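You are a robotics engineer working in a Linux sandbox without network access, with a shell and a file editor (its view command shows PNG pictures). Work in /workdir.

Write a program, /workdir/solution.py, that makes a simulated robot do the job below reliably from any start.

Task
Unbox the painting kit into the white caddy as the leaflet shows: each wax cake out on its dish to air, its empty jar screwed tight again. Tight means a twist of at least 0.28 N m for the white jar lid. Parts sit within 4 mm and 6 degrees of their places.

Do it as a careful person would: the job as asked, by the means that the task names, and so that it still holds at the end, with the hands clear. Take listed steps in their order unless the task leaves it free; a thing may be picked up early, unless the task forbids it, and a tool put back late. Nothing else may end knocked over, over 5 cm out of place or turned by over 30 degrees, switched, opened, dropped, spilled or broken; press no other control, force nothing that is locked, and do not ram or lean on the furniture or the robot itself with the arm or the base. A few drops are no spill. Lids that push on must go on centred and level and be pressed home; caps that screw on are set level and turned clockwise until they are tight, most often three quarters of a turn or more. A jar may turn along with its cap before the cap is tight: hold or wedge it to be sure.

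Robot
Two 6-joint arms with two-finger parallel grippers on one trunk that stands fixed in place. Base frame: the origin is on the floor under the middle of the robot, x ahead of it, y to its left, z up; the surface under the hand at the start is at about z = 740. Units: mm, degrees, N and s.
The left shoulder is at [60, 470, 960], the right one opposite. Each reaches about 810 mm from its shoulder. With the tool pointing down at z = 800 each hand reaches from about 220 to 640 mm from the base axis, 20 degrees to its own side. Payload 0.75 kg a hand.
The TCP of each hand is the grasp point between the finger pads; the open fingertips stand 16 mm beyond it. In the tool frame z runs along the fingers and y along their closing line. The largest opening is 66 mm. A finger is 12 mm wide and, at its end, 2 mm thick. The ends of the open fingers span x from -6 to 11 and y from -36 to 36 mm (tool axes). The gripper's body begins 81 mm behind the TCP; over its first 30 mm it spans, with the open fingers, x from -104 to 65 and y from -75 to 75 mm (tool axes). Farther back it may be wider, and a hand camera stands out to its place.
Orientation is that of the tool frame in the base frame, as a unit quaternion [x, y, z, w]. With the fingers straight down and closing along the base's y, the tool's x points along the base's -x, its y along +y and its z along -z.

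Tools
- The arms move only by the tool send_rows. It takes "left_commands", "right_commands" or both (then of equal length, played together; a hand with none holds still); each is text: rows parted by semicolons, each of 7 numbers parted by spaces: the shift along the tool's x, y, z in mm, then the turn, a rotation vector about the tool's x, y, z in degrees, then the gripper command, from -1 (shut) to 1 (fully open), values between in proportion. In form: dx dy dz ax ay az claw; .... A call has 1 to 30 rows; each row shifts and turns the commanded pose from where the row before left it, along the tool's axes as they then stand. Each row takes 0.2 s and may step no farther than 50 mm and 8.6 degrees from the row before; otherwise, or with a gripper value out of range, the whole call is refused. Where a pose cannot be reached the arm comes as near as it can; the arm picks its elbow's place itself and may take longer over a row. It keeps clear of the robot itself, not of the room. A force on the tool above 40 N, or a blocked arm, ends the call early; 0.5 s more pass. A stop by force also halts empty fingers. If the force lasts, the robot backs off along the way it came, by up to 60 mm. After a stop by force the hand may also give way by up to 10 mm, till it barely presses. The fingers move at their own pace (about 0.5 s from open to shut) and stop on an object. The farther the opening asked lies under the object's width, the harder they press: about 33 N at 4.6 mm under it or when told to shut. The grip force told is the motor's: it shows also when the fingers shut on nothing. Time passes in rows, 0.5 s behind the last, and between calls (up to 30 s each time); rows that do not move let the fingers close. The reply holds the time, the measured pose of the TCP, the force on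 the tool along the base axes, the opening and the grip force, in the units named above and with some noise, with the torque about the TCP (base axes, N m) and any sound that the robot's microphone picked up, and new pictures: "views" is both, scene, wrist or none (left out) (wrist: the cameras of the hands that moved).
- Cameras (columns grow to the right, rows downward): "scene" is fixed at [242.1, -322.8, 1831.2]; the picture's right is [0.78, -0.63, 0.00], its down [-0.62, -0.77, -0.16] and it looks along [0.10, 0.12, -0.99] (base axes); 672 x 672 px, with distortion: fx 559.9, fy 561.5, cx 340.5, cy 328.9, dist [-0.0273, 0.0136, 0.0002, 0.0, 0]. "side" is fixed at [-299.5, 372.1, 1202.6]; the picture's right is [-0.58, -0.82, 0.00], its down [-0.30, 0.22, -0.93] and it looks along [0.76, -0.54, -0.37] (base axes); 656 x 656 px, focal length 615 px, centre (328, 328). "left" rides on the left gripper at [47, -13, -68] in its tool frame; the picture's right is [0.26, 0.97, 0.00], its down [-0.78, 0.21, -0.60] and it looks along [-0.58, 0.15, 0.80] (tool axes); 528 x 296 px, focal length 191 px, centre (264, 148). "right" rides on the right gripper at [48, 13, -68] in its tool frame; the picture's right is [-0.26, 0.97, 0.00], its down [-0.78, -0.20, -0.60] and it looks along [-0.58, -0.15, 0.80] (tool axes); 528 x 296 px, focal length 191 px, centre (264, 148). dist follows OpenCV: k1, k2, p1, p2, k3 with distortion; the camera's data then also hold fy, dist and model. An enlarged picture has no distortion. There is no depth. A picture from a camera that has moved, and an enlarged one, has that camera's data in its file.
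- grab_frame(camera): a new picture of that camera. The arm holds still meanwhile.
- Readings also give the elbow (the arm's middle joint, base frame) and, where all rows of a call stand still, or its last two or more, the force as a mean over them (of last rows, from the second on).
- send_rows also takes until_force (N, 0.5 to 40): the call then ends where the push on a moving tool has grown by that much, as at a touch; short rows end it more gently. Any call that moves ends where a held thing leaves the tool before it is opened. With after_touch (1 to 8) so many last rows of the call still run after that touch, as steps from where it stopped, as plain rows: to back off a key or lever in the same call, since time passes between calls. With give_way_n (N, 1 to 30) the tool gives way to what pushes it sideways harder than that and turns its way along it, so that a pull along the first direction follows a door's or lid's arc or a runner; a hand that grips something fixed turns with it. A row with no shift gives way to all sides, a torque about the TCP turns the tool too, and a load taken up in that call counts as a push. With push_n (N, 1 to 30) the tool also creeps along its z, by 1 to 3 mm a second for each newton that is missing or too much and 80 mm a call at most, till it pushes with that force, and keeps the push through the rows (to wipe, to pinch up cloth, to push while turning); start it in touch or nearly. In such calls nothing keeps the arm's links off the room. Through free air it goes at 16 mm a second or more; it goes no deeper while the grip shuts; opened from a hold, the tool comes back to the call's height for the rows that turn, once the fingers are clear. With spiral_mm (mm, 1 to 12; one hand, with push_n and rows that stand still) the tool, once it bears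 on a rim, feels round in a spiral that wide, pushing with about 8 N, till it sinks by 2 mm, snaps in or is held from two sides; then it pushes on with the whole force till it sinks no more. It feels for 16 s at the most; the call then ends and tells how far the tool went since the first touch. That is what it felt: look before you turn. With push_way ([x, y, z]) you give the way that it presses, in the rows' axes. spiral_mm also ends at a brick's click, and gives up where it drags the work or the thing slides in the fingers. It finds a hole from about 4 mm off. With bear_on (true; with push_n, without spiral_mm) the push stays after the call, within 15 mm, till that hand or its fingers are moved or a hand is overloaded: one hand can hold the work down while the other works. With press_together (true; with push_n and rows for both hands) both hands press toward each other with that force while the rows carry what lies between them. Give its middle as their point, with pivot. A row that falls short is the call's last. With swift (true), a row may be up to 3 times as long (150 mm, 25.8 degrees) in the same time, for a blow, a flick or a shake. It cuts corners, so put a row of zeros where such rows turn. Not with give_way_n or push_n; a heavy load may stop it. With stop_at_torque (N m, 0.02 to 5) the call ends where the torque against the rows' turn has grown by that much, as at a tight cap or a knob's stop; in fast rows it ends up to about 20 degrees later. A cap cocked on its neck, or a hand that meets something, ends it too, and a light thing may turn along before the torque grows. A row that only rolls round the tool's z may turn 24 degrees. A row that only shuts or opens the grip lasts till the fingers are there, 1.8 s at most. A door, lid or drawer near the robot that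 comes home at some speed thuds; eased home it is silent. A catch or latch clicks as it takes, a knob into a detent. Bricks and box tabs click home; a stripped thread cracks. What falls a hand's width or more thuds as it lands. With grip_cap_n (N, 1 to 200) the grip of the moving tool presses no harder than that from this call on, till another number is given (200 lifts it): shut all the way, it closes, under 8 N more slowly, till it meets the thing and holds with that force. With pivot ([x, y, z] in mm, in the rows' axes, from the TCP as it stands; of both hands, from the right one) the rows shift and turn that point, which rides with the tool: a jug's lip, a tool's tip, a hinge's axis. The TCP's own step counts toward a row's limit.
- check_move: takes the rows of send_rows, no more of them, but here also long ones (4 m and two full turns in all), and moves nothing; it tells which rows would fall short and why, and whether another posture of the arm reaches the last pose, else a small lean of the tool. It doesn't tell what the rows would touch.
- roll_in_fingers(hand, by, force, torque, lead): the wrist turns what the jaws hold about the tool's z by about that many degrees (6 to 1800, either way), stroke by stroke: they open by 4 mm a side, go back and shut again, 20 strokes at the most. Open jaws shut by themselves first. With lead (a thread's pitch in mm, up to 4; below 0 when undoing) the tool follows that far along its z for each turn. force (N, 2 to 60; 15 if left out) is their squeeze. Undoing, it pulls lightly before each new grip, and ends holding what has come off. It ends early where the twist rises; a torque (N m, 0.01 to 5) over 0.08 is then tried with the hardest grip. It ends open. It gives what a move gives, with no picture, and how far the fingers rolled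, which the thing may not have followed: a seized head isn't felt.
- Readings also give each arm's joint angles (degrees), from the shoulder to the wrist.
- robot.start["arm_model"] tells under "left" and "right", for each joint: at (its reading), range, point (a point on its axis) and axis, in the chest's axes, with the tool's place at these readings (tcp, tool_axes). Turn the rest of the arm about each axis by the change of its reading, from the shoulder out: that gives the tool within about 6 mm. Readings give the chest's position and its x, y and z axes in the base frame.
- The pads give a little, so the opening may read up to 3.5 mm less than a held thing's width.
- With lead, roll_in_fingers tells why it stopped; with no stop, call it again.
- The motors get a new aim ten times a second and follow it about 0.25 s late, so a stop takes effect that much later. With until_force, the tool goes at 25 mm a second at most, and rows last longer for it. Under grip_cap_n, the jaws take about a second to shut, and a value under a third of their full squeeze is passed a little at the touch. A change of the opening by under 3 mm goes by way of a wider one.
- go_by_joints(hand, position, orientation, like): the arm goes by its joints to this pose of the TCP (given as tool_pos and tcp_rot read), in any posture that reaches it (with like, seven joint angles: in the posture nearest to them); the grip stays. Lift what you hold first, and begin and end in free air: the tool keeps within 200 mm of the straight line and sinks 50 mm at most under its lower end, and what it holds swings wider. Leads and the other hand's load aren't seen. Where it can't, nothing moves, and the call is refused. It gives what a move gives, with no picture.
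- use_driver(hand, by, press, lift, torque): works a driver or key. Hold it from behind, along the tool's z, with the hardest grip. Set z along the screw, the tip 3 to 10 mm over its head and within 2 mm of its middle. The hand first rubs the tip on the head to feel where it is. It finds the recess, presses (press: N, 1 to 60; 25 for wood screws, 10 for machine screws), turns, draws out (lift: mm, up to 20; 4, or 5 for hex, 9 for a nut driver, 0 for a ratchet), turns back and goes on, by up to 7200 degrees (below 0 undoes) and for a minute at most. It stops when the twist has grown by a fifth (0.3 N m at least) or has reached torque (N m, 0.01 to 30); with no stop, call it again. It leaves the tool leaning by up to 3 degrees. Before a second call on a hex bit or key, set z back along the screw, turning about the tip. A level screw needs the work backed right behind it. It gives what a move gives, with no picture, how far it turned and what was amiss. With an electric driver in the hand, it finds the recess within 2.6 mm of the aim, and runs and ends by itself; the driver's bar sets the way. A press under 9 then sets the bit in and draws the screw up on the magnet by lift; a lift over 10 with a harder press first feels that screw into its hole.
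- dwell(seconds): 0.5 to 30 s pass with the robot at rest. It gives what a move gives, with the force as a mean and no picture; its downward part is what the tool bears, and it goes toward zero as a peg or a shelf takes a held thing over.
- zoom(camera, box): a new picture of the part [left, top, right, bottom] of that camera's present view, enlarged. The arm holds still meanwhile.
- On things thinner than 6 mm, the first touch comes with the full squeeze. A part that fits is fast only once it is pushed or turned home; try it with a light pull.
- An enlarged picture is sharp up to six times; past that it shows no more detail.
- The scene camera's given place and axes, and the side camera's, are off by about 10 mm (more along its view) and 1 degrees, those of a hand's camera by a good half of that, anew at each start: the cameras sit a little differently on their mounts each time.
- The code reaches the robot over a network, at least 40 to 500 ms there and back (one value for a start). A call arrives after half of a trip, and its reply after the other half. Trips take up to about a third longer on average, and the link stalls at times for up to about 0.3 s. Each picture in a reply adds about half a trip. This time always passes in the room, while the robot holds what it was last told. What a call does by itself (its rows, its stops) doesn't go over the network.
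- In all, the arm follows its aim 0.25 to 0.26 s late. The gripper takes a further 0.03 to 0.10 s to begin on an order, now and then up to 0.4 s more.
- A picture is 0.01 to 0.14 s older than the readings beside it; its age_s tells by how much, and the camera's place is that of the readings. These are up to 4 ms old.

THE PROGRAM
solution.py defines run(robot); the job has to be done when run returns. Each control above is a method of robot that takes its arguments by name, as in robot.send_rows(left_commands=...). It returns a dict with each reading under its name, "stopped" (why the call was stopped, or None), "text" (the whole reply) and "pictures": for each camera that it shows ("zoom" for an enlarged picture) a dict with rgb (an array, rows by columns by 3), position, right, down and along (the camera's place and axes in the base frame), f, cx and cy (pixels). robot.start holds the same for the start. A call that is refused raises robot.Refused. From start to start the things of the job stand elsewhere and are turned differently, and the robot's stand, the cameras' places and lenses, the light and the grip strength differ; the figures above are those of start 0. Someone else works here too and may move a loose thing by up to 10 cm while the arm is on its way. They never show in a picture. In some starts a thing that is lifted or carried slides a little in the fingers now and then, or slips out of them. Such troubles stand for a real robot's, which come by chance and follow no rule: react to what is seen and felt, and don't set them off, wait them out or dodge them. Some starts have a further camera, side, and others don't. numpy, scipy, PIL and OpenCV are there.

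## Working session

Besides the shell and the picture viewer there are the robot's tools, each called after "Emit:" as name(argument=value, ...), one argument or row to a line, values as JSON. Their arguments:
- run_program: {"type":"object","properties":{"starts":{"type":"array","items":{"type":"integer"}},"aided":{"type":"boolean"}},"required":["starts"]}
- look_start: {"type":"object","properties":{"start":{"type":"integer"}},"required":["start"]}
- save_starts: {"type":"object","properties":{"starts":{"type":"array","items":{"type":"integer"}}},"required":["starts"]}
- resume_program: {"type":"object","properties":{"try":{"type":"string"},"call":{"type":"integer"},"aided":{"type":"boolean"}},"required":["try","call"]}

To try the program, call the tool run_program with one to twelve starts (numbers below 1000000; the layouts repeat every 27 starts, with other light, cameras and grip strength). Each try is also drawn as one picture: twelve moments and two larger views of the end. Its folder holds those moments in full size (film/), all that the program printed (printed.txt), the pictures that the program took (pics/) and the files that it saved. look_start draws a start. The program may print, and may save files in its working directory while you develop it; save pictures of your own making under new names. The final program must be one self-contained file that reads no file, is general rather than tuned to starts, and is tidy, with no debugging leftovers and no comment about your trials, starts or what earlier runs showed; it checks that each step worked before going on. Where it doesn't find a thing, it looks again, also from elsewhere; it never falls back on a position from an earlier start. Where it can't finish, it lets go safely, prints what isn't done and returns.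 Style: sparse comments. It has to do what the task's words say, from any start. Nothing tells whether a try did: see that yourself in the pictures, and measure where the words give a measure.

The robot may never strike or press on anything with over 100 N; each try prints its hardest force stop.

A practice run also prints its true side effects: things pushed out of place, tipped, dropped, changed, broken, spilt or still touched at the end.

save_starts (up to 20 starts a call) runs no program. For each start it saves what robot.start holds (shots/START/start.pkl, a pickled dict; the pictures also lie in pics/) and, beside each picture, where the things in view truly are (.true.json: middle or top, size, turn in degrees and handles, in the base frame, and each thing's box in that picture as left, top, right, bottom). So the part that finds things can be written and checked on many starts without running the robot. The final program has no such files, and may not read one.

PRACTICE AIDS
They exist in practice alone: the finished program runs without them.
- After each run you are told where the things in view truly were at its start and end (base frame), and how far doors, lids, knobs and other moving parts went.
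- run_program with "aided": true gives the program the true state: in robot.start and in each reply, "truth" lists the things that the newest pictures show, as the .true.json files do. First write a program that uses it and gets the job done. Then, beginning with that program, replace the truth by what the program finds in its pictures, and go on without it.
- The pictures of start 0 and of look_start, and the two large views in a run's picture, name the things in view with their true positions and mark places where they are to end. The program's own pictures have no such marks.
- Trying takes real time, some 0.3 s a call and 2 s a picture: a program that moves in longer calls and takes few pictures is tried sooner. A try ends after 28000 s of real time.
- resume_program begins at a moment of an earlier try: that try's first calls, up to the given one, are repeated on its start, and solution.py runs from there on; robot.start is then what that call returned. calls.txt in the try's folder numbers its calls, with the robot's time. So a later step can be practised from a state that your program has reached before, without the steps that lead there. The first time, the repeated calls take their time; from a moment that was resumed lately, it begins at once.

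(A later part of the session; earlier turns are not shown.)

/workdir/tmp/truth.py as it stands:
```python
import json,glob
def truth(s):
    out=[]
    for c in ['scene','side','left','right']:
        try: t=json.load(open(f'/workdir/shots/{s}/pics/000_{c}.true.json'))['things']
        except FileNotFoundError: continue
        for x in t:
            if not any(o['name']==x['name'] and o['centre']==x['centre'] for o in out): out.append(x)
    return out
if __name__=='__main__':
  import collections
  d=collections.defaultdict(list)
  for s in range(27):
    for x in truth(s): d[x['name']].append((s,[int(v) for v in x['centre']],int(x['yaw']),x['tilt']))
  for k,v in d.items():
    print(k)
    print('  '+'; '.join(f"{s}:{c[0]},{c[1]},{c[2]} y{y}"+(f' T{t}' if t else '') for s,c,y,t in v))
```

```bash
cd /workdir; cat > solution.py <<'E'
import numpy as np
from PIL import Image
def run(robot):
    def z(cam,box,name):
        r=robot.zoom(camera=cam,box=box)
        p=r['pictures']['zoom']
        print(name,{k:(v if k!='rgb' else v.shape) for k,v in p.items()})
        Image.fromarray(p['rgb']).save(name+'.png')
    z('scene',[135,50,405,225],'leaf')
    z('scene',[140,70,275,135],'leaf_a')
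    z('scene',[265,70,400,135],'leaf_b')
    z('scene',[145,120,280,185],'leaf_c')
    z('scene',[265,120,400,185],'leaf_d')
    z('scene',[275,165,395,225],'leaf_e')
    z('scene',[160,165,280,225],'leaf_f')
    z('scene',[275,230,465,370],'caddy')
    z('scene',[105,290,290,440],'box')
    z('scene',[440,180,620,400],'pens')
    print(robot.start.get('truth'))
    print([m for m in dir(robot)])
E
```

```text
(no output)
```

Emit:
run_program(
  starts=[1],
  aided=true,
)

```text
start 1: the program ran to its end; ended at 3 s after 10 calls; force stops 0; side effects: none; picture: runs/003_start1/film.png
truly, at the start (base frame, mm): wax jar middle [289.0, 363.0, 758.0], turned 166.0 degrees; pink wax cake middle [315.0, 275.0, 758.0], turned -90.0 degrees; lilac sorting tray middle [400.0, 227.0, 761.0], turned -90.0 degrees; pink placing pen middle [377.0, -283.0, 778.0], turned 90.0 degrees; pink drill tube middle [261.0, -146.0, 776.0], turned -9.0 degrees; wax jar middle [320.0, 230.0, 767.0], turned 66.0 degrees; blue wax cake middle [315.0, 179.0, 758.0], turned -90.0 degrees; lilac sorting tray middle [480.0, 227.0, 761.0], turned -90.0 degrees; blue placing pen middle [377.0, -393.0, 778.0], turned 90.0 degrees; blue drill tube middle [552.0, -431.0, 776.0], turned -156.0 degrees; guarded tweezers middle [377.0, -337.0, 774.0], turned 90.0 degrees; white jar lid middle [289.0, 366.0, 769.0], turned 166.0 degrees; white jar lid middle [320.0, 230.0, 778.0], turned 66.0 degrees; white desk caddy middle [420.0, -55.0, 775.0], turned -90.0 degrees; unboxing project board middle [395.0, -55.0, 744.0], turned -90.0 degrees; purple kit carton middle [395.0, 227.0, 759.0], turned -90.0 degrees
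truly, at the end (base frame, mm): wax jar middle [289.0, 363.0, 758.0], turned 166.0 degrees; pink wax cake middle [315.0, 275.0, 758.0], turned -90.0 degrees; lilac sorting tray middle [400.0, 227.0, 761.0], turned -90.0 degrees; pink placing pen middle [377.0, -283.0, 778.0], turned 90.0 degrees; pink drill tube middle [261.0, -146.0, 776.0], turned -9.0 degrees; wax jar middle [320.0, 230.0, 767.0], turned 66.0 degrees; blue wax cake middle [315.0, 179.0, 758.0], turned -90.0 degrees; lilac sorting tray middle [480.0, 227.0, 761.0], turned -90.0 degrees; blue placing pen middle [377.0, -393.0, 778.0], turned 90.0 degrees; blue drill tube middle [552.0, -431.0, 776.0], turned -156.0 degrees; guarded tweezers middle [377.0, -337.0, 774.0], turned 90.0 degrees; white jar lid middle [289.0, 366.0, 769.0], turned 166.0 degrees; white jar lid middle [320.0, 230.0, 778.0], turned 66.0 degrees; white desk caddy middle [420.0, -55.0, 775.0], turned -90.0 degrees; unboxing project board middle [395.0, -55.0, 744.0], turned -90.0 degrees; purple kit carton middle [395.0, 227.0, 759.0], turned -90.0 degrees
ame': 'lilac sorting tray', 'centre': [400.0, 227.0, 761.0], 'size': [88.0, 48.0, 16.0], 'yaw': -90.0, 'tilt': 0, 'foot_top_z': [753.0, 769.0]}, {'name': 'pink placing pen', 'centre': [377.0, -283.0, 778.0], 'size': [13.0, 13.0, 120.0], 'yaw': 90.0, 'tilt': 90, 'foot_top_z': [771.0, 785.0]}, {'name': 'pink drill tube', 'centre': [261.0, -146.0, 776.0], 'size': [25.0, 25.0, 54.0], 'yaw': -9.0, 'tilt': 0, 'foot_top_z': [749.0, 803.0]}, {'name': 'wax jar', 'centre': [320.0, 230.0, 767.0], 'size': [38.0, 38.0, 28.0], 'yaw': 66.0, 'tilt': 0, 'foot_top_z': [753.0, 781.0]}, {'name': 'blue wax cake', 'centre': [315.0, 179.0, 758.0], 'size': [29.0, 29.0, 10.0], 'yaw': -90.0, 'tilt':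 0, 'foot_top_z': [753.0, 763.0]}, {'name': 'lilac sorting tray', 'centre': [480.0, 227.0, 761.0], 'size': [88.0, 48.0, 16.0], 'yaw': -90.0, 'tilt': 0, 'foot_top_z': [753.0, 769.0]}, {'name': 'blue placing pen', 'centre': [377.0, -393.0, 778.0], 'size': [13.0, 13.0, 120.0], 'yaw': 90.0, 'tilt': 90, 'foot_top_z': [771.0, 785.0]}, {'name': 'blue drill tube', 'centre': [552.0, -431.0, 776.0], 'size': [25.0, 25.0, 54.0], 'yaw': -156.0, 'tilt': 0, 'foot_top_z': [749.0, 803.0]}, {'name': 'guarded tweezers', 'centre': [377.0, -337.0, 774.0], 'size': [10.0, 5.0, 120.0], 'yaw': 90.0, 'tilt': 90, 'foot_top_z': [771.0, 777.0]}, {'name': 'white jar lid', 'centre': [289.0, 366.0, 769.0], 'size': [43.0, 43.0, 12.0], 'yaw': 166.0, 'tilt': 16, 'foot_top_z': [756.0, 782.0]}, {'name': 'white jar lid', 'centre': [320.0, 230.0, 778.0], 'size': [43.0, 43.0, 12.0], 'yaw': 66.0, 'tilt': 0, 'foot_top_z': [772.0, 784.0]}, {'name': 'white desk caddy', 'centre': [420.0, -55.0, 775.0], 'size': [270.0, 180.0, 52.0], 'yaw': -90.0, 'tilt': 0, 'foot_top_z': [749.0, 801.0]}, {'name': 'unboxing project board', 'centre': [395.0, -55.0, 744.0], 'size': [800.0, 320.0, 9.0], 'yaw': -90.0, 'tilt': 0, 'foot_top_z': [740.0, 749.0]}, {'name': 'purple kit carton', 'centre': [395.0, 227.0, 759.0], 'size': [216.0, 276.0, 20.0], 'yaw': -90.0, 'tilt': 0, 'foot_top_z': [749.0, 769.0]}]
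['Refused', '__class__', '__delattr__', '__dict__', '__dir__', '__doc__', '__eq__', '__firstlineno__', '__format__', '__ge__', '__getattr__', '__getattribute__', '__getstate__', '__gt__', '__hash__', '__init__', '__init_subclass__', '__le__', '__lt__', '__module__', '__ne__', '__new__', '__reduce__', '__reduce_ex__', '__repr__', '__setattr__', '__sizeof__', '__static_attributes__', '__str__', '__subclasshook__', '__weakref__', '_answer', '_n', 'start']
```

```bash
cd /workdir; ls -R runs/003_start1 | head -60; head -c 1500 runs/003_start1/printed.txt; cat runs/003_start1/calls.txt
```

```text
runs/003_start1:
box.png
caddy.png
calls.txt
film
film.png
leaf.png
leaf_a.png
leaf_b.png
leaf_c.png
leaf_d.png
leaf_e.png
leaf_f.png
pens.png
pics
printed.txt
solution.py

runs/003_start1/film:
00_0s.png
01_0s.png
02_0s.png
03_0s.png
04_0s.png
05_0s.png
06_3s.png
07_3s.png
08_3s.png
09_3s.png
10_3s.png
11_3s.png

runs/003_start1/pics:
000_left.json
000_left.png
000_right.json
000_right.png
000_scene.json
000_scene.png
000_side.json
000_side.png
001_zoom.json
001_zoom.png
002_zoom.json
002_zoom.png
003_zoom.json
003_zoom.png
004_zoom.json
004_zoom.png
005_zoom.json
005_zoom.png
006_zoom.json
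006_zoom.png
007_zoom.json
007_zoom.png
008_zoom.json
008_zoom.png
009_zoom.json
009_zoom.png
010_zoom.json
leaf {'position': array([-152.6,   71. , 2141.9]), 'right': array([-0.1399, -0.9902,  0.    ]), 'down': array([-0.9223,  0.1303, -0.3639]), 'along': array([ 0.3603, -0.0509, -0.9314]), 'f': 2077.4, 'cx': 511.5, 'cy': 810.6, 'age_s': 0.063, 'rgb': (672, 672, 3)}
leaf_a {'position': array([-152.6,   71. , 2141.9]), 'right': array([-0.1399, -0.9902,  0.    ]), 'down': array([-0.9223,  0.1303, -0.3639]), 'along': array([ 0.3603, -0.0509, -0.9314]), 'f': 4152.2, 'cx': 997.1, 'cy': 1457.8, 'age_s': 0.092, 'rgb': (672, 672, 3)}
leaf_b {'position': array([-152.6,   71. , 2141.9]), 'right': array([-0.1399, -0.9902,  0.    ]), 'down': array([-0.9223,  0.1303, -0.3639]), 'along': array([ 0.3603, -0.0509, -0.9314]), 'f': 4159.8, 'cx': 375.7, 'cy': 1459.3, 'age_s': 0.053, 'rgb': (672, 672, 3)}
leaf_c {'position': array([-152.6,   71. , 2141.9]), 'right': array([-0.1399, -0.9902,  0.    ]), 'down': array([-0.9223,  0.1303, -0.3639]), 'along': array([ 0.3603, -0.0509, -0.9314]), 'f': 4157.2, 'cx': 972.5, 'cy': 1210.6, 'age_s': 0.072, 'rgb': (672, 672, 3)}
leaf_d {'position': array([-152.6,   71. , 2141.9]), 'right': array([-0.1399, -0.9902,  0.    ]), 'down': array([-0.9223,  0.1303, -0.3639]), 'along': array([ 0.3603, -0.0509, -0.9314]), 'f': 4164.9, 'cx': 375.7, 'cy': 1211.6, 'age_s': 0.07, 'rgb': (672, 672, 3)}
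leaf_e {'position': array([-152.6,   71. , 2141.9]), 'right': array([-0.1399, -0.9902,  0.    ]), 'down': array([-0.9223,  0.1303, -0.3639]), 'along': array([ 0.3603, -0.0509, -0.1 0.1 s zoom
2 0.5 s zoom
3 0.8 s zoom
4 1.2 s zoom
5 1.5 s zoom
6 1.9 s zoom
7 2.2 s zoom
8 2.6 s zoom
9 3.0 s zoom
10 3.3 s zoom
```

```bash
cd /workdir/runs/003_start1; python3 -c "
from PIL import Image
import numpy as np
a=[np.array(Image.open(f'leaf_{k}.png')) for k in 'abcdef']
a=[x[150:520] for x in a]
Image.fromarray(np.vstack([np.hstack(a[0:2]),np.hstack(a[2:4]),np.hstack([a[5],a[4]])])).save('/workdir/tmp/leaf.png')
a=[np.array(Image.open(f'{k}.png')) for k in ['caddy','box','pens']]
Image.fromarray(np.hstack(a)).save('/workdir/tmp/cad.png')
"
```

```text
(no output)
```

View /workdir/tmp/leaf.png

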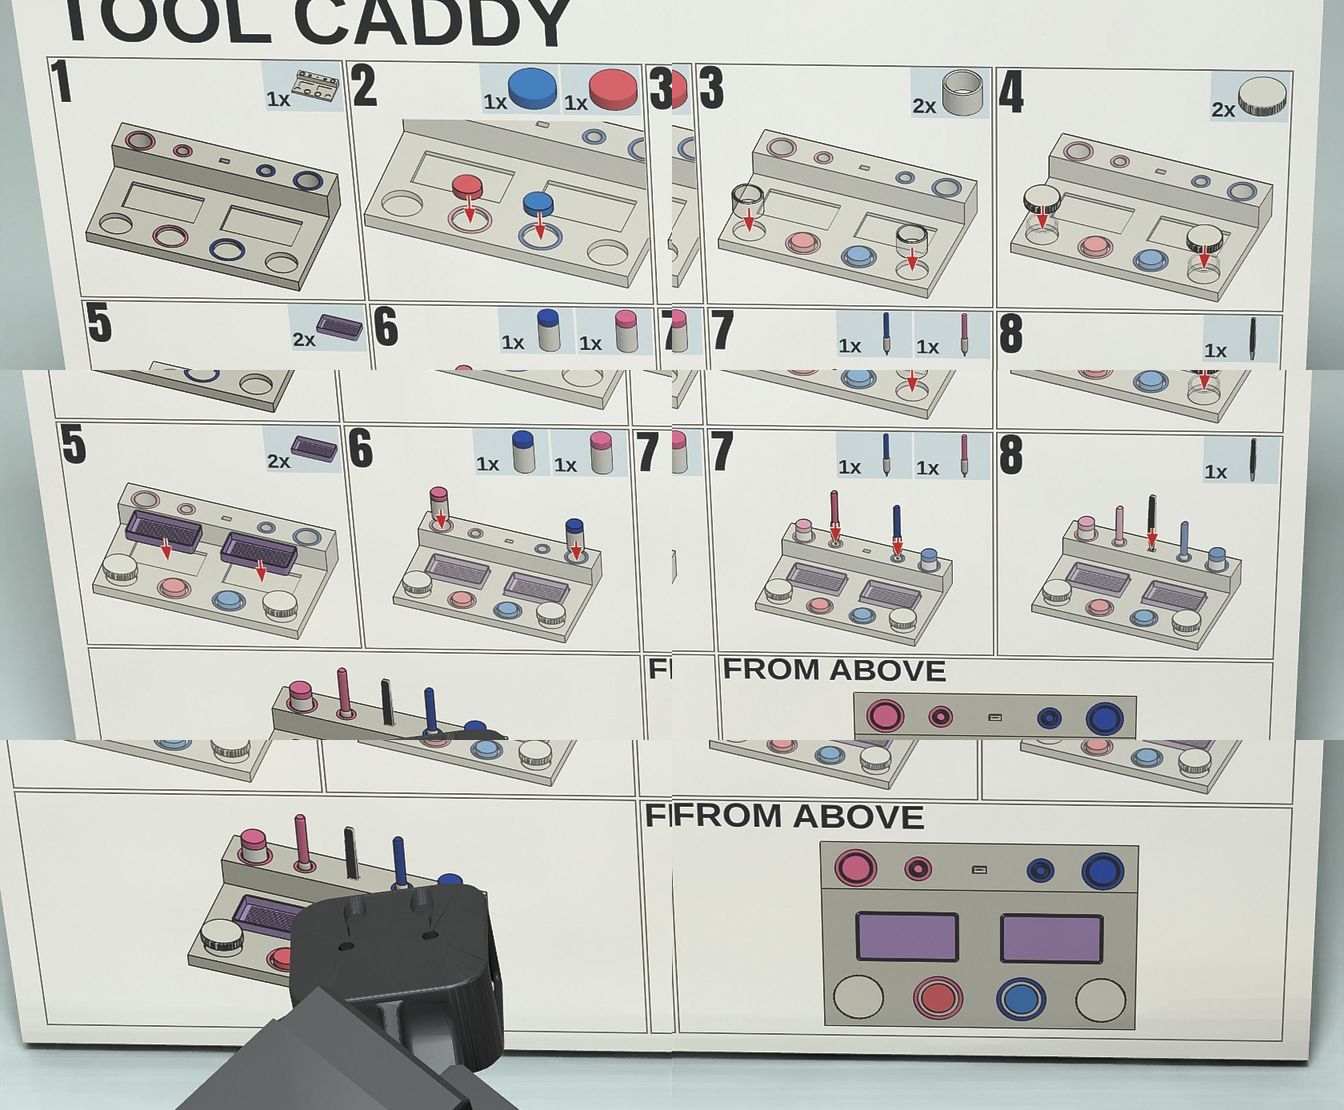

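View /workdir/tmp/cad.png

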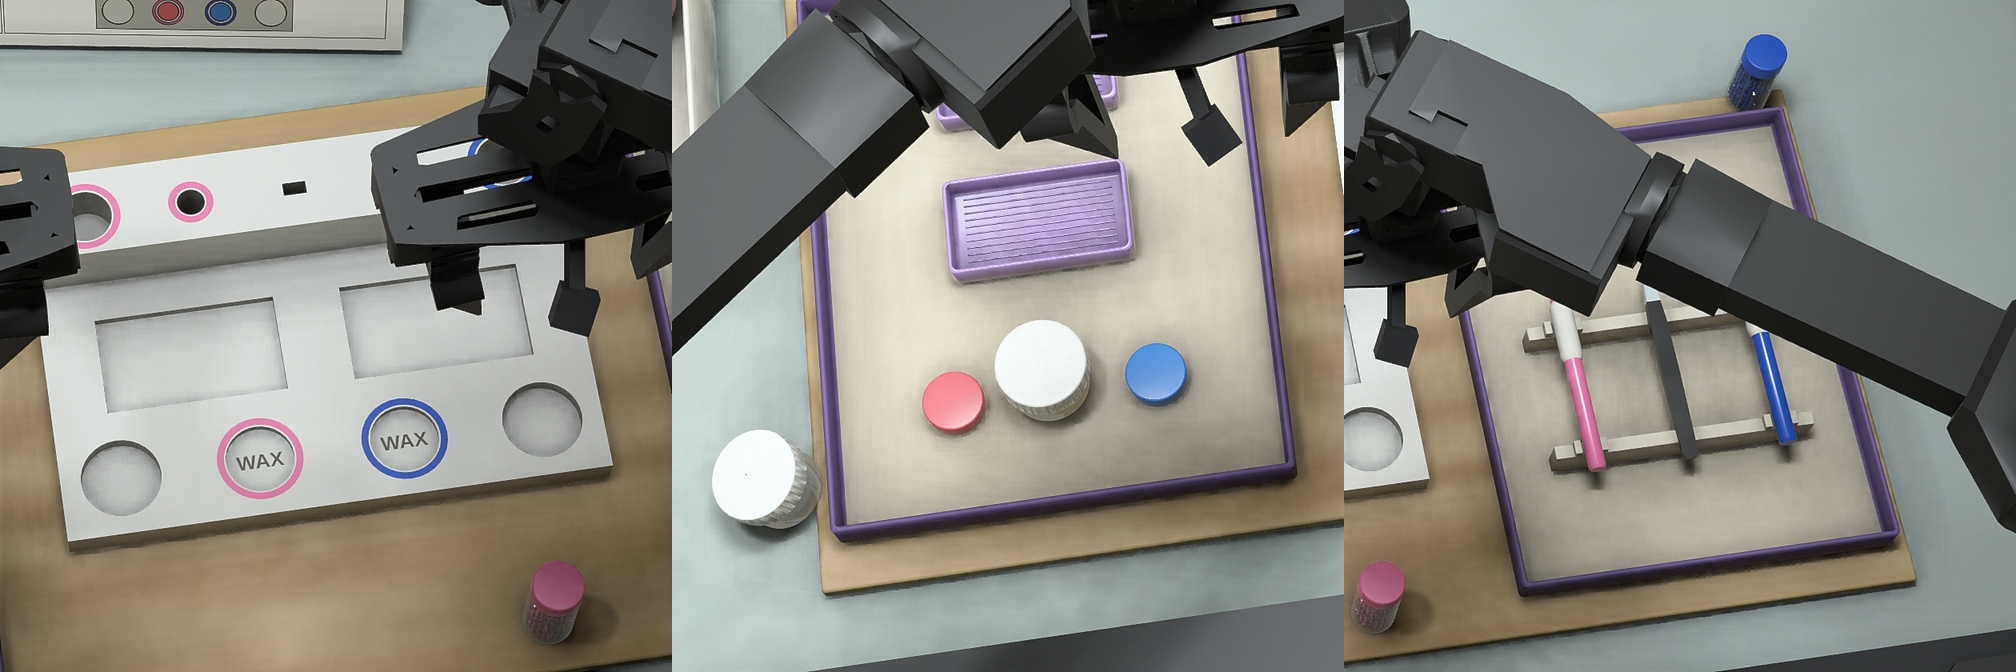

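View /workdir/runs/003_start1/film.png

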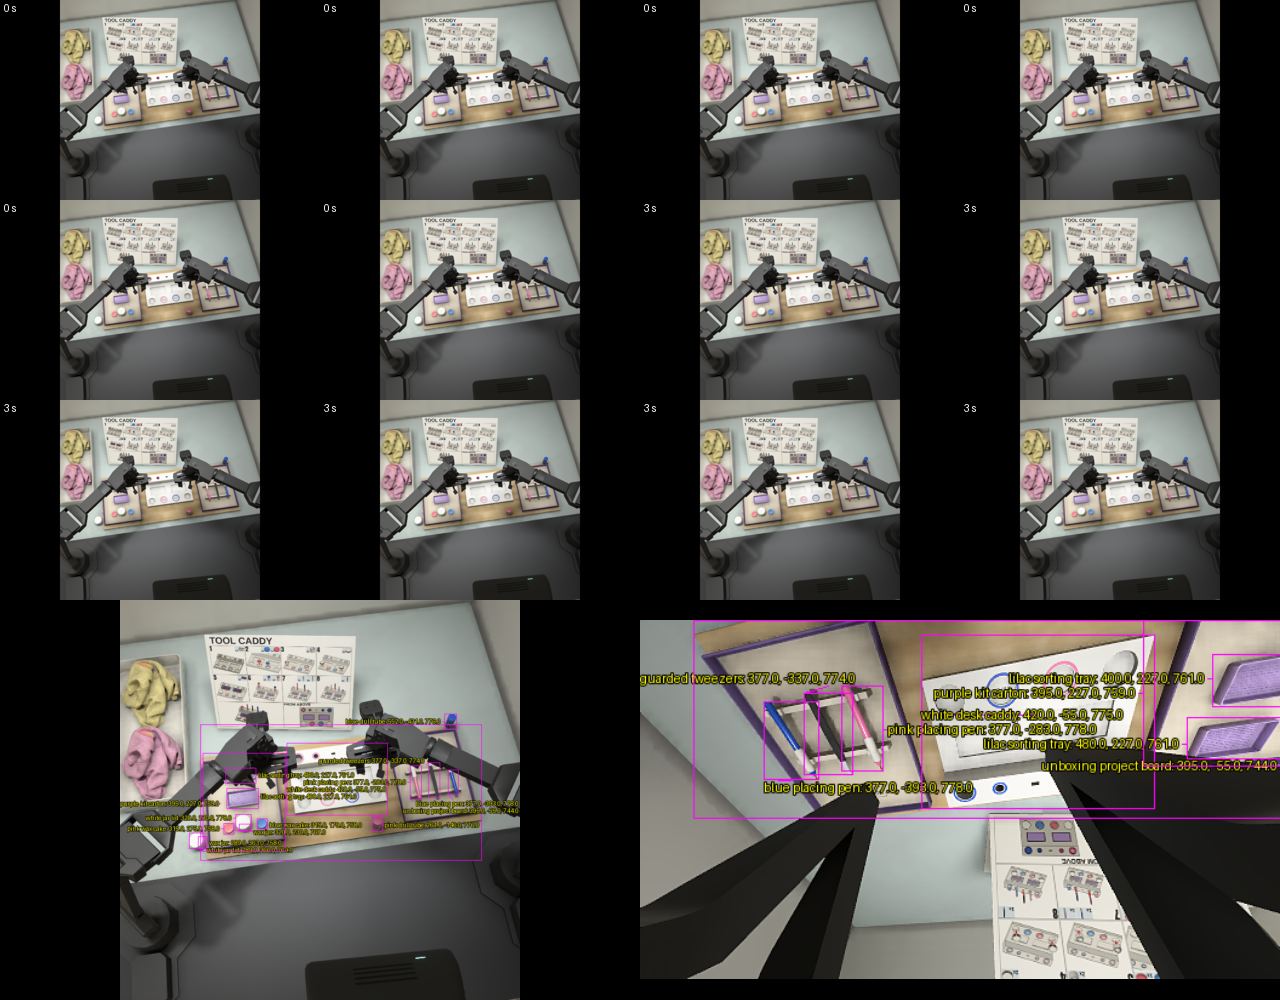

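```bash
cd /workdir; mkdir -p src exp
cat > exp/base0.py <<'E'
import numpy as np, pickle, time
from scipy.spatial.transform import Rotation as Rot
DOWN=np.diag([-1.,1,-1])
def rv(v): return Rot.from_rotvec(np.radians(v)).as_matrix()
def lg(R): return np.degrees(Rot.from_matrix(R).as_rotvec())
LOG=[]
class Bot:
    def __init__(s,robot):
        s.r=robot; s.last=robot.start
        s.cmd={h:[np.array(s.last[h+'_tool_pos']),Rot.from_quat(s.last[h+'_tcp_rot']).as_matrix()] for h in ('left','right')}
        s.g={'left':1.,'right':1.}
        s.rec('start',robot.start)
    def rec(s,tag,r):
        LOG.append(dict(tag=tag,r=dict(r),cmd={h:[c[0].copy(),c[1].copy()] for h,c in s.cmd.items()}))
        if 'left_tool_pos' in r or 'right_tool_pos' in r: s.last={**s.last,**r}
    def rows(s,h,p,R,n,g):
        p0,R0=s.cmd[h]; w=lg(R0.T@R); out=[]
        for i in range(n):
            Ri=R0@rv(w*i/n); d=Ri.T@(p-p0)/n
            out.append(' '.join(f'{x:.4f}' for x in [*d,*(w/n),g]))
        s.cmd[h]=[np.array(p,float),R.copy()]
        return out
    def go(s,tag='',step=30,astep=7,hold=0,n=None,**k):
        t={h:k.pop(h) for h in ('left','right') if h in k}
        N=1
        for h,v in t.items():
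            N=max(N,int(np.ceil(np.linalg.norm(v[0]-s.cmd[h][0])/step)),int(np.ceil(np.linalg.norm(lg(s.cmd[h][1].T@v[1]))/astep)))
        if n: N=n
        for h,v in t.items():
            if len(v)>2: s.g[h]=v[2]
            k[h+'_commands']=';'.join(s.rows(h,np.array(v[0],float),v[1],N,s.g[h])+[f'0 0 0 0 0 0 {s.g[h]}']*hold)
        r=s.r.send_rows(**k); s.rec(tag,r)
        return r
    def zoom(s,tag,cam,box):
        r=s.r.zoom(camera=cam,box=[int(b) for b in box]); s.rec(tag,r); return r
    def grab(s,tag,cam):
        r=s.r.grab_frame(camera=cam); s.rec(tag,r); return r
    def show(s,h,tag=''):
        l=s.last; p=np.array(l[h+'_tool_pos']); R=Rot.from_quat(l[h+'_tcp_rot']).as_matrix()
        print(tag,'t',l['time'],'p',p,'err',np.round(p-s.cmd[h][0],1),np.round(lg(R@s.cmd[h][1].T),1),'q',l[h+'_joint angles'],'F',l[h+'_ft_force'],l[h+'_ft_torque'],'w',l[h+'_gripper_width'],l.get('stopped'))
def save(): pickle.dump(LOG,open('log.pkl','wb'))
def proj(c,P):
    d=np.asarray(P,float)-c['position']; z=d@c['along']
    return np.stack([c['cx']+c['f']*(d@c['right'])/z,c['cy']+c['f']*(d@c['down'])/z],-1)
E
cat > exp/e1.py <<'E'
def run(robot):
    t0=time.time()
    b=Bot(robot)
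    r=b.go('zero',left=b.cmd['left'],right=b.cmd['right']); print(r['text']); print(r.keys())
    print(robot.check_move(right_commands='0 0 0 0 0 0 1; 900 0 0 0 0 0 1')['text'])
    b.go('park',left=([120,200,1000],DOWN),right=([120,-200,1000],DOWN)); b.show('left'); b.show('right')
    r=b.grab('scene','scene'); print(r['text']); c=r['pictures']['scene']
    for name,P,w in [('caddy',[470,-105,770],175),('boxl',[445,177,760],200),('boxr',[445,-387,760],200),('c1',[470,-35,770],100),('c2',[470,-175,770],100),('pens',[427,-387,778],90)]:
        u=proj(c,P); h=w*c['f']/np.linalg.norm(P-c['position'])
        r=b.zoom(name,'scene',[u[0]-h,u[1]-h,u[0]+h,u[1]+h])
    print(r['text'])
    print('real',time.time()-t0)
    h='right'
    P=np.array([430.,-150,950])
    b.go('a',right=(P,DOWN)); b.show(h)
    for ax in range(3):
        for sg in [1]*6+[-1]*10:
            P=P.copy(); P[ax]+=sg*1.5
            b.go('step',right=(P,DOWN)); b.show(h,f'{ax} {sg}')
    print('real',time.time()-t0)
    for g in [1,0.5,0,-0.5,-0.9,-1]:
        b.go('g',right=(P,DOWN,g),hold=3,views='wrist'); b.show(h)
    r=b.zoom('fz','right',[176,60,352,236]); print(r['text'],r['pictures']['zoom']['rgb'].shape)
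    r=b.zoom('fz','right',[0,0,528,296]); print(r['text'],r['pictures']['zoom']['rgb'].shape)
    print('real',time.time()-t0)
    save()
E
cat exp/base0.py exp/e1.py > solution.py
```

```text
(no output)
```

Emit:
run_program(
  starts=[4],
)

```text
start 4: the program ran to its end; ended at 65 s after 67 calls; force stops 0; side effects: none; picture: runs/004_start4/film.png
truly, at the start (base frame, mm): wax jar middle [385.0, 310.0, 759.0], turned -109.0 degrees; pink wax cake middle [367.0, 223.0, 758.0], turned -91.0 degrees; lilac sorting tray middle [395.0, 215.0, 768.0], turned -136.0 degrees; pink placing pen middle [427.0, -332.0, 778.0], turned 90.0 degrees; pink drill tube middle [526.0, -380.0, 780.0], turned 55.0 degrees; wax jar middle [312.0, -47.0, 763.0], turned -47.0 degrees; blue wax cake middle [365.0, 129.0, 758.0], turned -90.0 degrees; lilac sorting tray middle [530.0, 177.0, 761.0], turned -90.0 degrees; blue placing pen middle [427.0, -443.0, 778.0], turned 90.0 degrees; blue drill tube middle [453.0, -295.0, 780.0], turned -112.0 degrees; guarded tweezers middle [427.0, -387.0, 774.0], turned 90.0 degrees; white jar lid middle [385.0, 313.0, 769.0], turned -109.0 degrees; white jar lid middle [312.0, -47.0, 774.0], turned -48.0 degrees; purple kit carton middle [445.0, 177.0, 759.0], turned -90.0 degrees; upturned carton top middle [445.0, -387.0, 763.0], turned -90.0 degrees; unboxing project board middle [445.0, -105.0, 744.0], turned -90.0 degrees
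truly, at the end (base frame, mm): wax jar middle [385.0, 310.0, 759.0], turned -109.0 degrees; pink wax cake middle [367.0, 223.0, 758.0], turned -91.0 degrees; lilac sorting tray middle [395.0, 215.0, 768.0], turned -136.0 degrees; pink placing pen middle [427.0, -332.0, 778.0], turned 90.0 degrees; pink drill tube middle [526.0, -380.0, 780.0], turned 55.0 degrees; wax jar middle [312.0, -47.0, 763.0], turned -47.0 degrees; blue wax cake middle [365.0, 129.0, 758.0], turned -90.0 degrees; lilac sorting tray middle [530.0, 177.0, 761.0], turned -90.0 degrees; blue placing pen middle [427.0, -443.0, 778.0], turned 90.0 degrees; blue drill tube middle [453.0, -295.0, 780.0], turned -112.0 degrees; guarded tweezers middle [427.0, -387.0, 774.0], turned 90.0 degrees; white jar lid middle [385.0, 313.0, 769.0], turned -109.0 degrees; white jar lid middle [312.0, -47.0, 774.0], turned -48.0 degrees; white desk caddy middle [470.0, -105.0, 775.0], turned -90.0 degrees; unboxing project board middle [445.0, -105.0, 744.0], turned -90.0 degrees; upturned carton top middle [445.0, -387.0, 763.0], turned -90.0 degrees
7.2 p [ 424.  -156.5  947.5] err [ 0.  -0.5 -7. ] [-1.3  0.9 -0.2] q [40.8, 27.2, 0.0, 72.8, -0.2, 81.5, 41.1] F [4.6, 3.9, 0.7] [-0.06, 0.14, -0.01] w 66.1 None
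2 -1 t 48.1 p [ 424.5 -156.   947.7] err [ 0.5  0.  -5.3] [-1.   0.8 -0.3] q [40.8, 27.2, 0.0, 72.8, -0.2, 81.2, 41.1] F [3.7, 3.8, 0.9] [-0.11, 0.11, 0.02] w 66.1 None
2 -1 t 49.0 p [ 424.9 -155.6  947.7] err [ 0.9  0.4 -3.8] [-0.9  0.6 -0.3] q [40.8, 27.2, 0.0, 72.9, -0.2, 81.0, 41.1] F [4.4, 4.2, -0.3] [-0.1, 0.08, -0.01] w 66.1 None
2 -1 t 49.9 p [ 425.  -155.5  946.2] err [ 1.   0.5 -3.8] [-0.8  0.5 -0.3] q [40.8, 27.2, 0.0, 73.1, -0.2, 80.7, 41.1] F [4.2, 3.7, 0.4] [-0.08, 0.11, 0.01] w 66.1 None
2 -1 t 50.9 p [ 424.5 -156.1  944.6] err [ 0.5 -0.1 -3.9] [-0.8  0.6 -0.3] q [40.8, 27.1, 0.0, 73.5, -0.2, 80.4, 41.1] F [5.1, 3.3, 1.0] [-0.11, 0.11, -0.01] w 66.1 None
2 -1 t 51.8 p [ 424.9 -155.7  944.5] err [ 0.9  0.3 -2.5] [-0.7  0.5 -0.3] q [40.8, 27.1, 0.0, 73.6, -0.2, 80.1, 41.1] F [3.4, 2.9, 0.9] [-0.1, 0.13, 0.01] w 66.1 None
2 -1 t 52.7 p [ 424.9 -155.8  943.7] err [ 0.9  0.2 -1.8] [-0.7  0.5 -0.3] q [40.8, 27.1, 0.0, 73.7, -0.2, 80.0, 41.1] F [3.3, 3.2, 1.7] [-0.15, 0.13, 0.0] w 66.1 None
2 -1 t 53.6 p [ 424.8 -155.9  942.7] err [ 0.8  0.1 -1.3] [-0.7  0.5 -0.3] q [40.8, 27.1, 0.0, 74.0, -0.2, 79.7, 41.1] F [3.9, 2.7, 1.9] [-0.14, 0.09, 0.0] w 66.1 None
real 47.84569525718689
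 t 55.1 p [ 424.7 -156.   942.6] err [ 0.7  0.  -1.4] [-0.7  0.5 -0.3] q [40.8, 27.1, 0.0, 74.0, -0.2, 79.7, 41.1] F [3.2, 3.3, 1.0] [-0.1, 0.1, -0.01] w 66.1 None
 t 57.0 p [ 425.  -156.   941.2] err [ 1.   0.  -2.8] [-0.6  0.3 -0.3] q [40.8, 27.1, 0.0, 74.3, -0.2, 79.2, 41.1] F [3.8, 3.4, -0.2] [-0.13, 0.08, 0.01] w 49.9 None
 t 58.8 p [ 425.2 -156.3  941.2] err [ 1.2 -0.3 -2.8] [-0.5  0.3 -0.3] q [40.7, 27.0, 0.0, 74.3, 0.0, 79.2, 40.9] F [1.6, 1.7, -0.1] [-0.02, -0.05, 0.01] w 33.1 None
 t 60.6 p [ 425.5 -156.7  941.2] err [ 1.5 -0.7 -2.8] [-0.6  0.3 -0.3] q [40.7, 27.0, 0.0, 74.4, -0.2, 79.2, 41.0] F [2.2, 2.6, 1.0] [-0.02, 0.15, 0.01] w 17.1 None
 t 62.4 p [ 425.2 -156.3  941.3] err [ 1.2 -0.3 -2.7] [-0.5  0.5 -0.3] q [40.7, 27.0, 0.0, 74.4, 0.0, 79.2, 41.0] F [-0.2, 0.5, -0.7] [0.0, -0.1, -0.01] w 4.1 None
 t 64.0 p [ 425.3 -157.   941.2] err [ 1.3 -1.  -2.8] [-0.6  0.3 -0.3] q [40.7, 27.0, 0.0, 74.4, -0.3, 79.2, 41.0] F [2.8, 1.1, 0.4] [-0.04, 0.06, 0.01] w 0.0 None
1.68 times; it has an f, cx and cy of its own (296, 528, 3)
1.00 times; it has an f, cx and cy of its own (296, 528, 3)
real 58.928274154663086
```

```bash
cd /workdir; head -c 7500 runs/004_start4/printed.txt | cut -c1-220; ls runs/004_start4/pics | head -40 | tr '\n' ' '
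```

```text
time: 0.9
left_tool_pos: [341.0, 89.5, 994.3]
left_tcp_rot: [0.002, 1.0, 0.007, -0.004]
left_ft_force: [-0.5, 1.2, -1.9]
left_mean force: [-1.36, 1.58, -1.27]
left_ft_torque: [-0.1, -0.11, 0.0]
left_gripper_width: 66.1
left_grip_force: 0.0
left_joint angles: [53.5, 24.1, 0.0, 68.9, 0.0, 88.0, 53.3]
left_elbow: [165.1, 328.0, 1210.0]
right_tool_pos: [369.5, -265.3, 1041.6]
right_tcp_rot: [-0.002, 1.0, -0.004, -0.005]
right_ft_force: [0.0, 0.9, 0.2]
right_mean force: [0.37, 0.6, 0.36]
right_ft_torque: [-0.04, 0.05, -0.01]
right_gripper_width: 66.1
right_grip_force: 0.1
right_joint angles: [33.5, 2.8, 0.0, 90.0, 0.0, 88.0, 33.3]
right_elbow: [122.0, -429.0, 1257.1]
left joints allow a turn about the tool's z of: [220.0, -120.0]
right joints allow a turn about the tool's z of: [140.0, -200.0]
chest position: [0.0, -0.0, 959.7]
chest axes: [[1.0, 0.0, 0.0], [0.0, 1.0, 0.0], [0.0, 0.0, 1.0]]
dict_keys(['stopped', 'text', 'time', 'left_tool_pos', 'left_tcp_rot', 'left_ft_force', 'left_mean force', 'left_ft_torque', 'left_gripper_width', 'left_grip_force', 'left_joint angles', 'left_elbow', 'right_tool_pos', '
right hand would fall short: row 2 (row 2: the arm is stretched; short by 97.0 mm and 0.0 degrees; no clear posture reaches the last pose from here)
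 t 3.7 p [ 120.1  198.1 1000.6] err [ 0.1 -1.9  0.6] [ 0.2 -0.3 -0.2] q [77.7, -13.8, 0.0, 116.4, -0.3, 77.6, 77.5] F [0.6, -3.4, 0.8] [0.08, 0.06, -0.02] w 66.1 None
 t 3.7 p [ 121.7 -198.5  999.7] err [ 1.7  1.5 -0.3] [-0.7 -0.3 -0.2] q [77.6, -13.5, 0.0, 116.2, -0.4, 77.9, 77.8] F [1.3, 3.4, 2.1] [-0.13, 0.07, 0.0] w 66.1 None
taken
6.72 times; it has an f, cx and cy of its own
real 11.709527015686035
 t 9.1 p [ 428.7 -152.   951.6] err [-1.3 -2.   1.6] [-0.3  0.  -0.5] q [40.9, 27.6, 0.0, 71.5, -0.3, 81.2, 41.3] F [-5.0, -4.2, -1.9] [0.06, -0.1, -0.03] w 66.1 None
0 1 t 10.0 p [ 430.1 -150.8  951.8] err [-1.4 -0.8  1.8] [-0.3 -0.1 -0.3] q [40.9, 28.0, 0.0, 70.8, -0.3, 81.5, 41.2] F [-5.5, -3.6, -2.5] [0.08, -0.14, 0.02] w 66.1 None
0 1 t 10.9 p [ 431.7 -150.4  951.4] err [-1.3 -0.4  1.4] [-0.3  0.  -0.2] q [40.8, 28.3, 0.0, 70.3, -0.3, 81.7, 41.0] F [-5.0, -4.3, -1.3] [0.06, -0.15, 0.0] w 66.1 None
0 1 t 11.8 p [ 433.6 -150.1  951.1] err [-0.9 -0.1  1.1] [-0.3  0.  -0.2] q [40.7, 28.6, 0.0, 69.8, -0.3, 81.9, 41.0] F [-4.7, -5.0, -0.3] [0.05, -0.13, 0.0] w 66.1 None
0 1 t 12.8 p [ 434.7 -150.5  951.8] err [-1.3 -0.5  1.8] [-0.3  0.  -0.2] q [40.6, 28.7, 0.0, 69.6, -0.3, 82.0, 40.8] F [-5.0, -4.4, -1.3] [0.08, -0.17, -0.03] w 66.1 None
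0 1 t 13.7 p [ 436.1 -150.7  951.1] err [-1.4 -0.7  1.1] [-0.3  0.  -0.2] q [40.4, 28.9, 0.0, 69.3, -0.3, 82.0, 40.7] F [-5.2, -4.0, -1.8] [0.06, -0.14, 0.0] w 66.1 None
0 1 t 14.6 p [ 438.5 -151.1  951.2] err [-0.5 -1.1  1.2] [-0.3  0.  -0.3] q [40.3, 29.3, 0.0, 68.7, -0.3, 82.3, 40.5] F [-5.5, -4.4, -0.6] [0.09, -0.13, 0.01] w 66.1 None
0 -1 t 15.5 p [ 438.6 -151.1  951.2] err [ 1.1 -1.1  1.2] [-0.3  0.  -0.3] q [40.2, 29.3, 0.0, 68.7, -0.3, 82.3, 40.5] F [-2.7, -2.1, 0.2] [0.03, -0.14, 0.01] w 66.1 None
0 -1 t 16.4 p [ 438.5 -151.2  951.2] err [ 2.5 -1.2  1.2] [-0.3  0.  -0.3] q [40.2, 29.3, 0.0, 68.7, -0.3, 82.3, 40.5] F [0.8, 1.6, 0.0] [0.01, -0.06, -0.01] w 66.1 None
0 -1 t 17.3 p [ 437.3 -151.3  950.3] err [ 2.8 -1.3  0.3] [-0.5  0.1 -0.2] q [40.3, 29.3, 0.0, 68.9, -0.3, 82.2, 40.5] F [2.7, 2.0, 1.8] [-0.09, 0.02, 0.02] w 66.1 None
0 -1 t 18.2 p [ 435.7 -151.4  947.9] err [ 2.7 -1.4 -2.1] [-0.7  0.3 -0.2] q [40.4, 29.3, 0.0, 69.4, -0.3, 82.1, 40.6] F [4.0, 3.1, 1.9] [-0.13, 0.15, 0.0] w 66.1 None
0 -1 t 19.2 p [ 433.4 -150.9  945.5] err [ 1.9 -0.9 -4.5] [-0.9  0.5 -0.2] q [40.6, 29.2, 0.0, 69.9, -0.3, 81.9, 40.8] F [5.3, 3.5, 0.6] [-0.16, 0.11, 0.01] w 66.1 None
0 -1 t 20.1 p [ 432.7 -151.6  944.2] err [ 2.7 -1.6 -5.8] [-1.   0.7 -0.2] q [40.6, 29.2, 0.0, 70.2, -0.3, 81.8, 40.9] F [5.6, 5.1, 1.1] [-0.1, 0.09, 0.01] w 66.1 None
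0 -1 t 21.1 p [ 431.1 -151.3  943.1] err [ 2.6 -1.3 -6.9] [-1.1  0.8 -0.2] q [40.8, 29.2, 0.0, 70.5, -0.3, 81.7, 41.0] F [6.0, 3.9, 1.2] [-0.16, 0.07, 0.01] w 66.1 None
0 -1 t 22.0 p [ 429.3 -151.8  942. ] err [ 2.3 -1.8 -8. ] [-1.1  0.9 -0.2] q [40.9, 29.0, 0.0, 71.0, -0.3, 81.6, 41.1] F [6.2, 4.2, 0.8] [-0.13, 0.1, 0.03] w 66.1 None
0 -1 t 22.9 p [ 428.  -151.3  941.8] err [ 2.5 -1.3 -8.2] [-1.1  0.9 -0.2] q [41.0, 28.8, 0.0, 71.2, -0.3, 81.5, 41.2] F [6.9, 6.5, 0.1] [-0.12, 0.08, 0.0] w 66.1 None
0 -1 t 23.9 p [ 426.4 -151.3  941.6] err [ 2.4 -1.3 -8.4] [-1.1  0.9 -0.2] q [41.2, 28.5, 0.0, 71.8, -0.3, 81.2, 41.4] F [6.0, 5.5, 0.0] [-0.11, 0.08, 0.03] w 66.1 None
1 1 t 24.8 p [ 425.5 -151.   941.6] err [ 1.5 -2.5 -8.4] [-1.1  0.9 -0.2] q [41.2, 28.5, 0.0, 71.8, -0.3, 81.2, 41.5] F [3.6, 2.8, -0.9] [-0.04, 0.03, -0.01] w 66.1 None
1 1 t 25.9 p [ 425.  -149.8  942.1] err [ 1.  -2.8 -7.9] [-1.1  0.9 -0.2] q [41.4, 28.5, 0.0, 71.8, -0.3, 81.2, 41.6] F [0.2, 0.3, -2.5] [0.02, -0.05, 0.02] w 66.1 None
1 1 t 26.8 p [ 425.  -148.1  943.4] err [ 1.  -2.6 -6.6] [-1.   0.7 -0.2] q [41.5, 28.5, 0.0, 71.5, -0.3, 81.2, 41.7] F [-1.3, -2.0, -1.4] [0.04, -0.1, 0.02] w 66.1 None
1 1 t 27.7 p [ 424.3 -146.3  944.4] err [ 0.3 -2.3 -5.6] [-0.9  0.6 -0.2] q [41.7, 28.5, 0.0, 71.4, -0.3, 81.2, 41.9] F [-2.5, -2.6, -2.4] [0.07, -0.15, 0.01] w 66.1 None
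1 1 t 28.6 p [ 424.9 -145.6  946.3] err [ 0.9 -3.1 -3.7] [-0.8  0.3 -0.2] q [41.8, 28.5, 0.0, 71.0, -0.3, 81.4, 42.0] F [-2.9, -3.3, -1.7] [0.08, -0.1, 0.0] w 66.1 None
1 1 t 29.5 p [ 424.2 -143.5  947.4] err [ 0.2 -2.5 -2.6] [-0.7  0.3 -0.2] q [42.0, 28.5, 0.0, 70.8, -0.3, 81.5, 42.2] F [-4.0, -3.6, -2.3] [0.1, -0.17, 0.03] w 66.1 None
1 -1 t 30.4 p [ 424.5 -143.1  948.1] err [ 0.5 -0.6 -1.9] [-0.6  0.2 -0.2] q [42.0, 28.5, 0.0, 70.6, -0.3, 81.6, 42.2] F [-1.4, -0.8, 0.1] [0.01, -0.07, 0.0] w 66.1 None
1 -1 t 31.4 p [ 424.5 -143.1  948.1] err [ 0.5  0.9 -1.9] [-0.6  0.2 -0.2] q [42.0, 28.5, 0.0, 70.6, -0.3, 81.5, 42.2] F [2.5, 1.7, 1.7] [-0.04, 0.04, 0.03] w 66.1 None
1 -1 t 32.3 p [ 424.3 -144.3  947.7] err [ 0.3  1.2 -2.3] [-0.7  0.3 -0.3] q [41.9, 28.5, 0.0, 70.8, -0.3, 81.5, 42.1] F [4.3, 4.2, 2.2] [-0.1, 0.08, -0.04] w 66.1 None
1 -1 t 33.2 p [ 424.4 -146.8  945.1] err [ 0.4  0.2 -4.9] [-0.9  0.6 -0.2] q [41.7, 28.4, 0.0, 71.3, -0.3, 81.4, 41.9] F [3.8, 4.1, 0.7] [-0.14, 0.11, -0.03] w 66.1 None
1 -1 t 34.2 p [ 424.5 -147.9  944.1] err [ 0.5  0.6 -5.9] [-1.   0.7 -0.2] q [41.6, 28.4, 0.0, 71.5, -0.3, 81.3, 41.8] F [5.0, 5.3, 0.5] [-0.09, 0.12, 0.01] w 66.1 None
1 -1 t 35.1 p [ 424.5 -149.3  942.4] err [ 0.5  0.7 -7.6] [-1.1  0.8 -0.2] q [41.4, 28.4, 0.0, 71.9, -0.2, 81.1, 41.7] F [5.0, 5.5, -0.2] [-0.13, 0.09, -0.02] w 66.1 None
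1 -1 t 36.0 p [ 424.7 -150.9  941.9] err [ 0.7  0.6 -8.1] [-1.3  0.9 -0.2] q [41.3, 28.3, 0.0, 72.2, -0.2, 81.1, 41.5] F [6.3, 6.1, 0.7] [-0.06, 0.08, -0.01] w 66.1 None
1 -1 t 37.1 p [ 424.7 -152.5  941.5] err [ 0.7  0.5 -8.5] [-1.3  0.9 -0.2] q [41.2, 28.1, 0.0, 72.5, -0.2, 80.9, 41.4] F [5.6, 6.3, 0.6] [-0.12, 0.09, -0.02] w 66.1 None
1 -1 t 38.0 p [ 424.6 -153.4  942.1] err [ 0.6  1.1 -7.9] [-1.1  0.9 -0.2] q [41.1, 27.9, 0.0, 72.7, -0.2, 80.8, 41.3] F [5.6, 5.0, 0.2] [-0.09, 0.12, -0.04] w 66.1 None
1 -1 t 39.0 p [ 424.9 -155.7  941.8] err [ 0.9  0.3 -8.2] [-1.1  0.9 -0.2] q [40.9, 27.7, 0.0, 73.
000_left.json 000_left.png 000_right.json 000_right.png 000_scene.json 000_scene.png 000_side.json 000_side.png 004_scene.json 004_scene.png 005_zoom.json 005_zoom.png 006_zoom.json 006_zoom.png 007_zoom.json 007_zoom.png 008_zoom.json 008_zoom.png 009_zoom.json 009_zoom.png 010_zoom.json 010_zoom.png 069_right.json 069_right.png 070_right.json 070_right.png 071_right.json 071_right.png 073_right.json 073_right.png 074_right.json 074_right.png 075_right.json 075_right.png 077_zoom.json 077_zoom.png 078_zoom.json 078_zoom.png 
```

```bash
cd /workdir; cat > tmp/mont.py <<'E'
import sys,numpy as np,cv2
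def mont(files,cols,out,scale=1.0,label=True):
    ims=[cv2.imread(f) if isinstance(f,str) else f[...,::-1].copy() for f in files]
    H=max(i.shape[0] for i in ims); W=max(i.shape[1] for i in ims)
    rows=(len(ims)+cols-1)//cols
    M=np.zeros((rows*H,cols*W,3),np.uint8)
    for k,i in enumerate(ims):
        if label: cv2.putText(i,files[k].split('/')[-1][:-4] if isinstance(files[k],str) else str(k),(4,16),0,0.5,(0,255,255),1)
        M[k//cols*H:k//cols*H+i.shape[0],k%cols*W:k%cols*W+i.shape[1]]=i
    if scale!=1: M=cv2.resize(M,None,fx=scale,fy=scale,interpolation=cv2.INTER_AREA if scale<1 else cv2.INTER_CUBIC)
    cv2.imwrite(out,M)
if __name__=='__main__':
    mont(sys.argv[3:],int(sys.argv[1]),'/workdir/tmp/m.png',float(sys.argv[2]))
E
cd runs/004_start4/pics; python3 /workdir/tmp/mont.py 3 1 005_zoom.png 006_zoom.png 007_zoom.png 008_zoom.png 009_zoom.png 010_zoom.png; cp /workdir/tmp/m.png /workdir/tmp/m1.png;  python3 /workdir/tmp/mont.py 3 1 069_right.png 070_right.png 071_right.png 073_right.png 075_right.png 077_zoom.png
```

```text
(no output)
```

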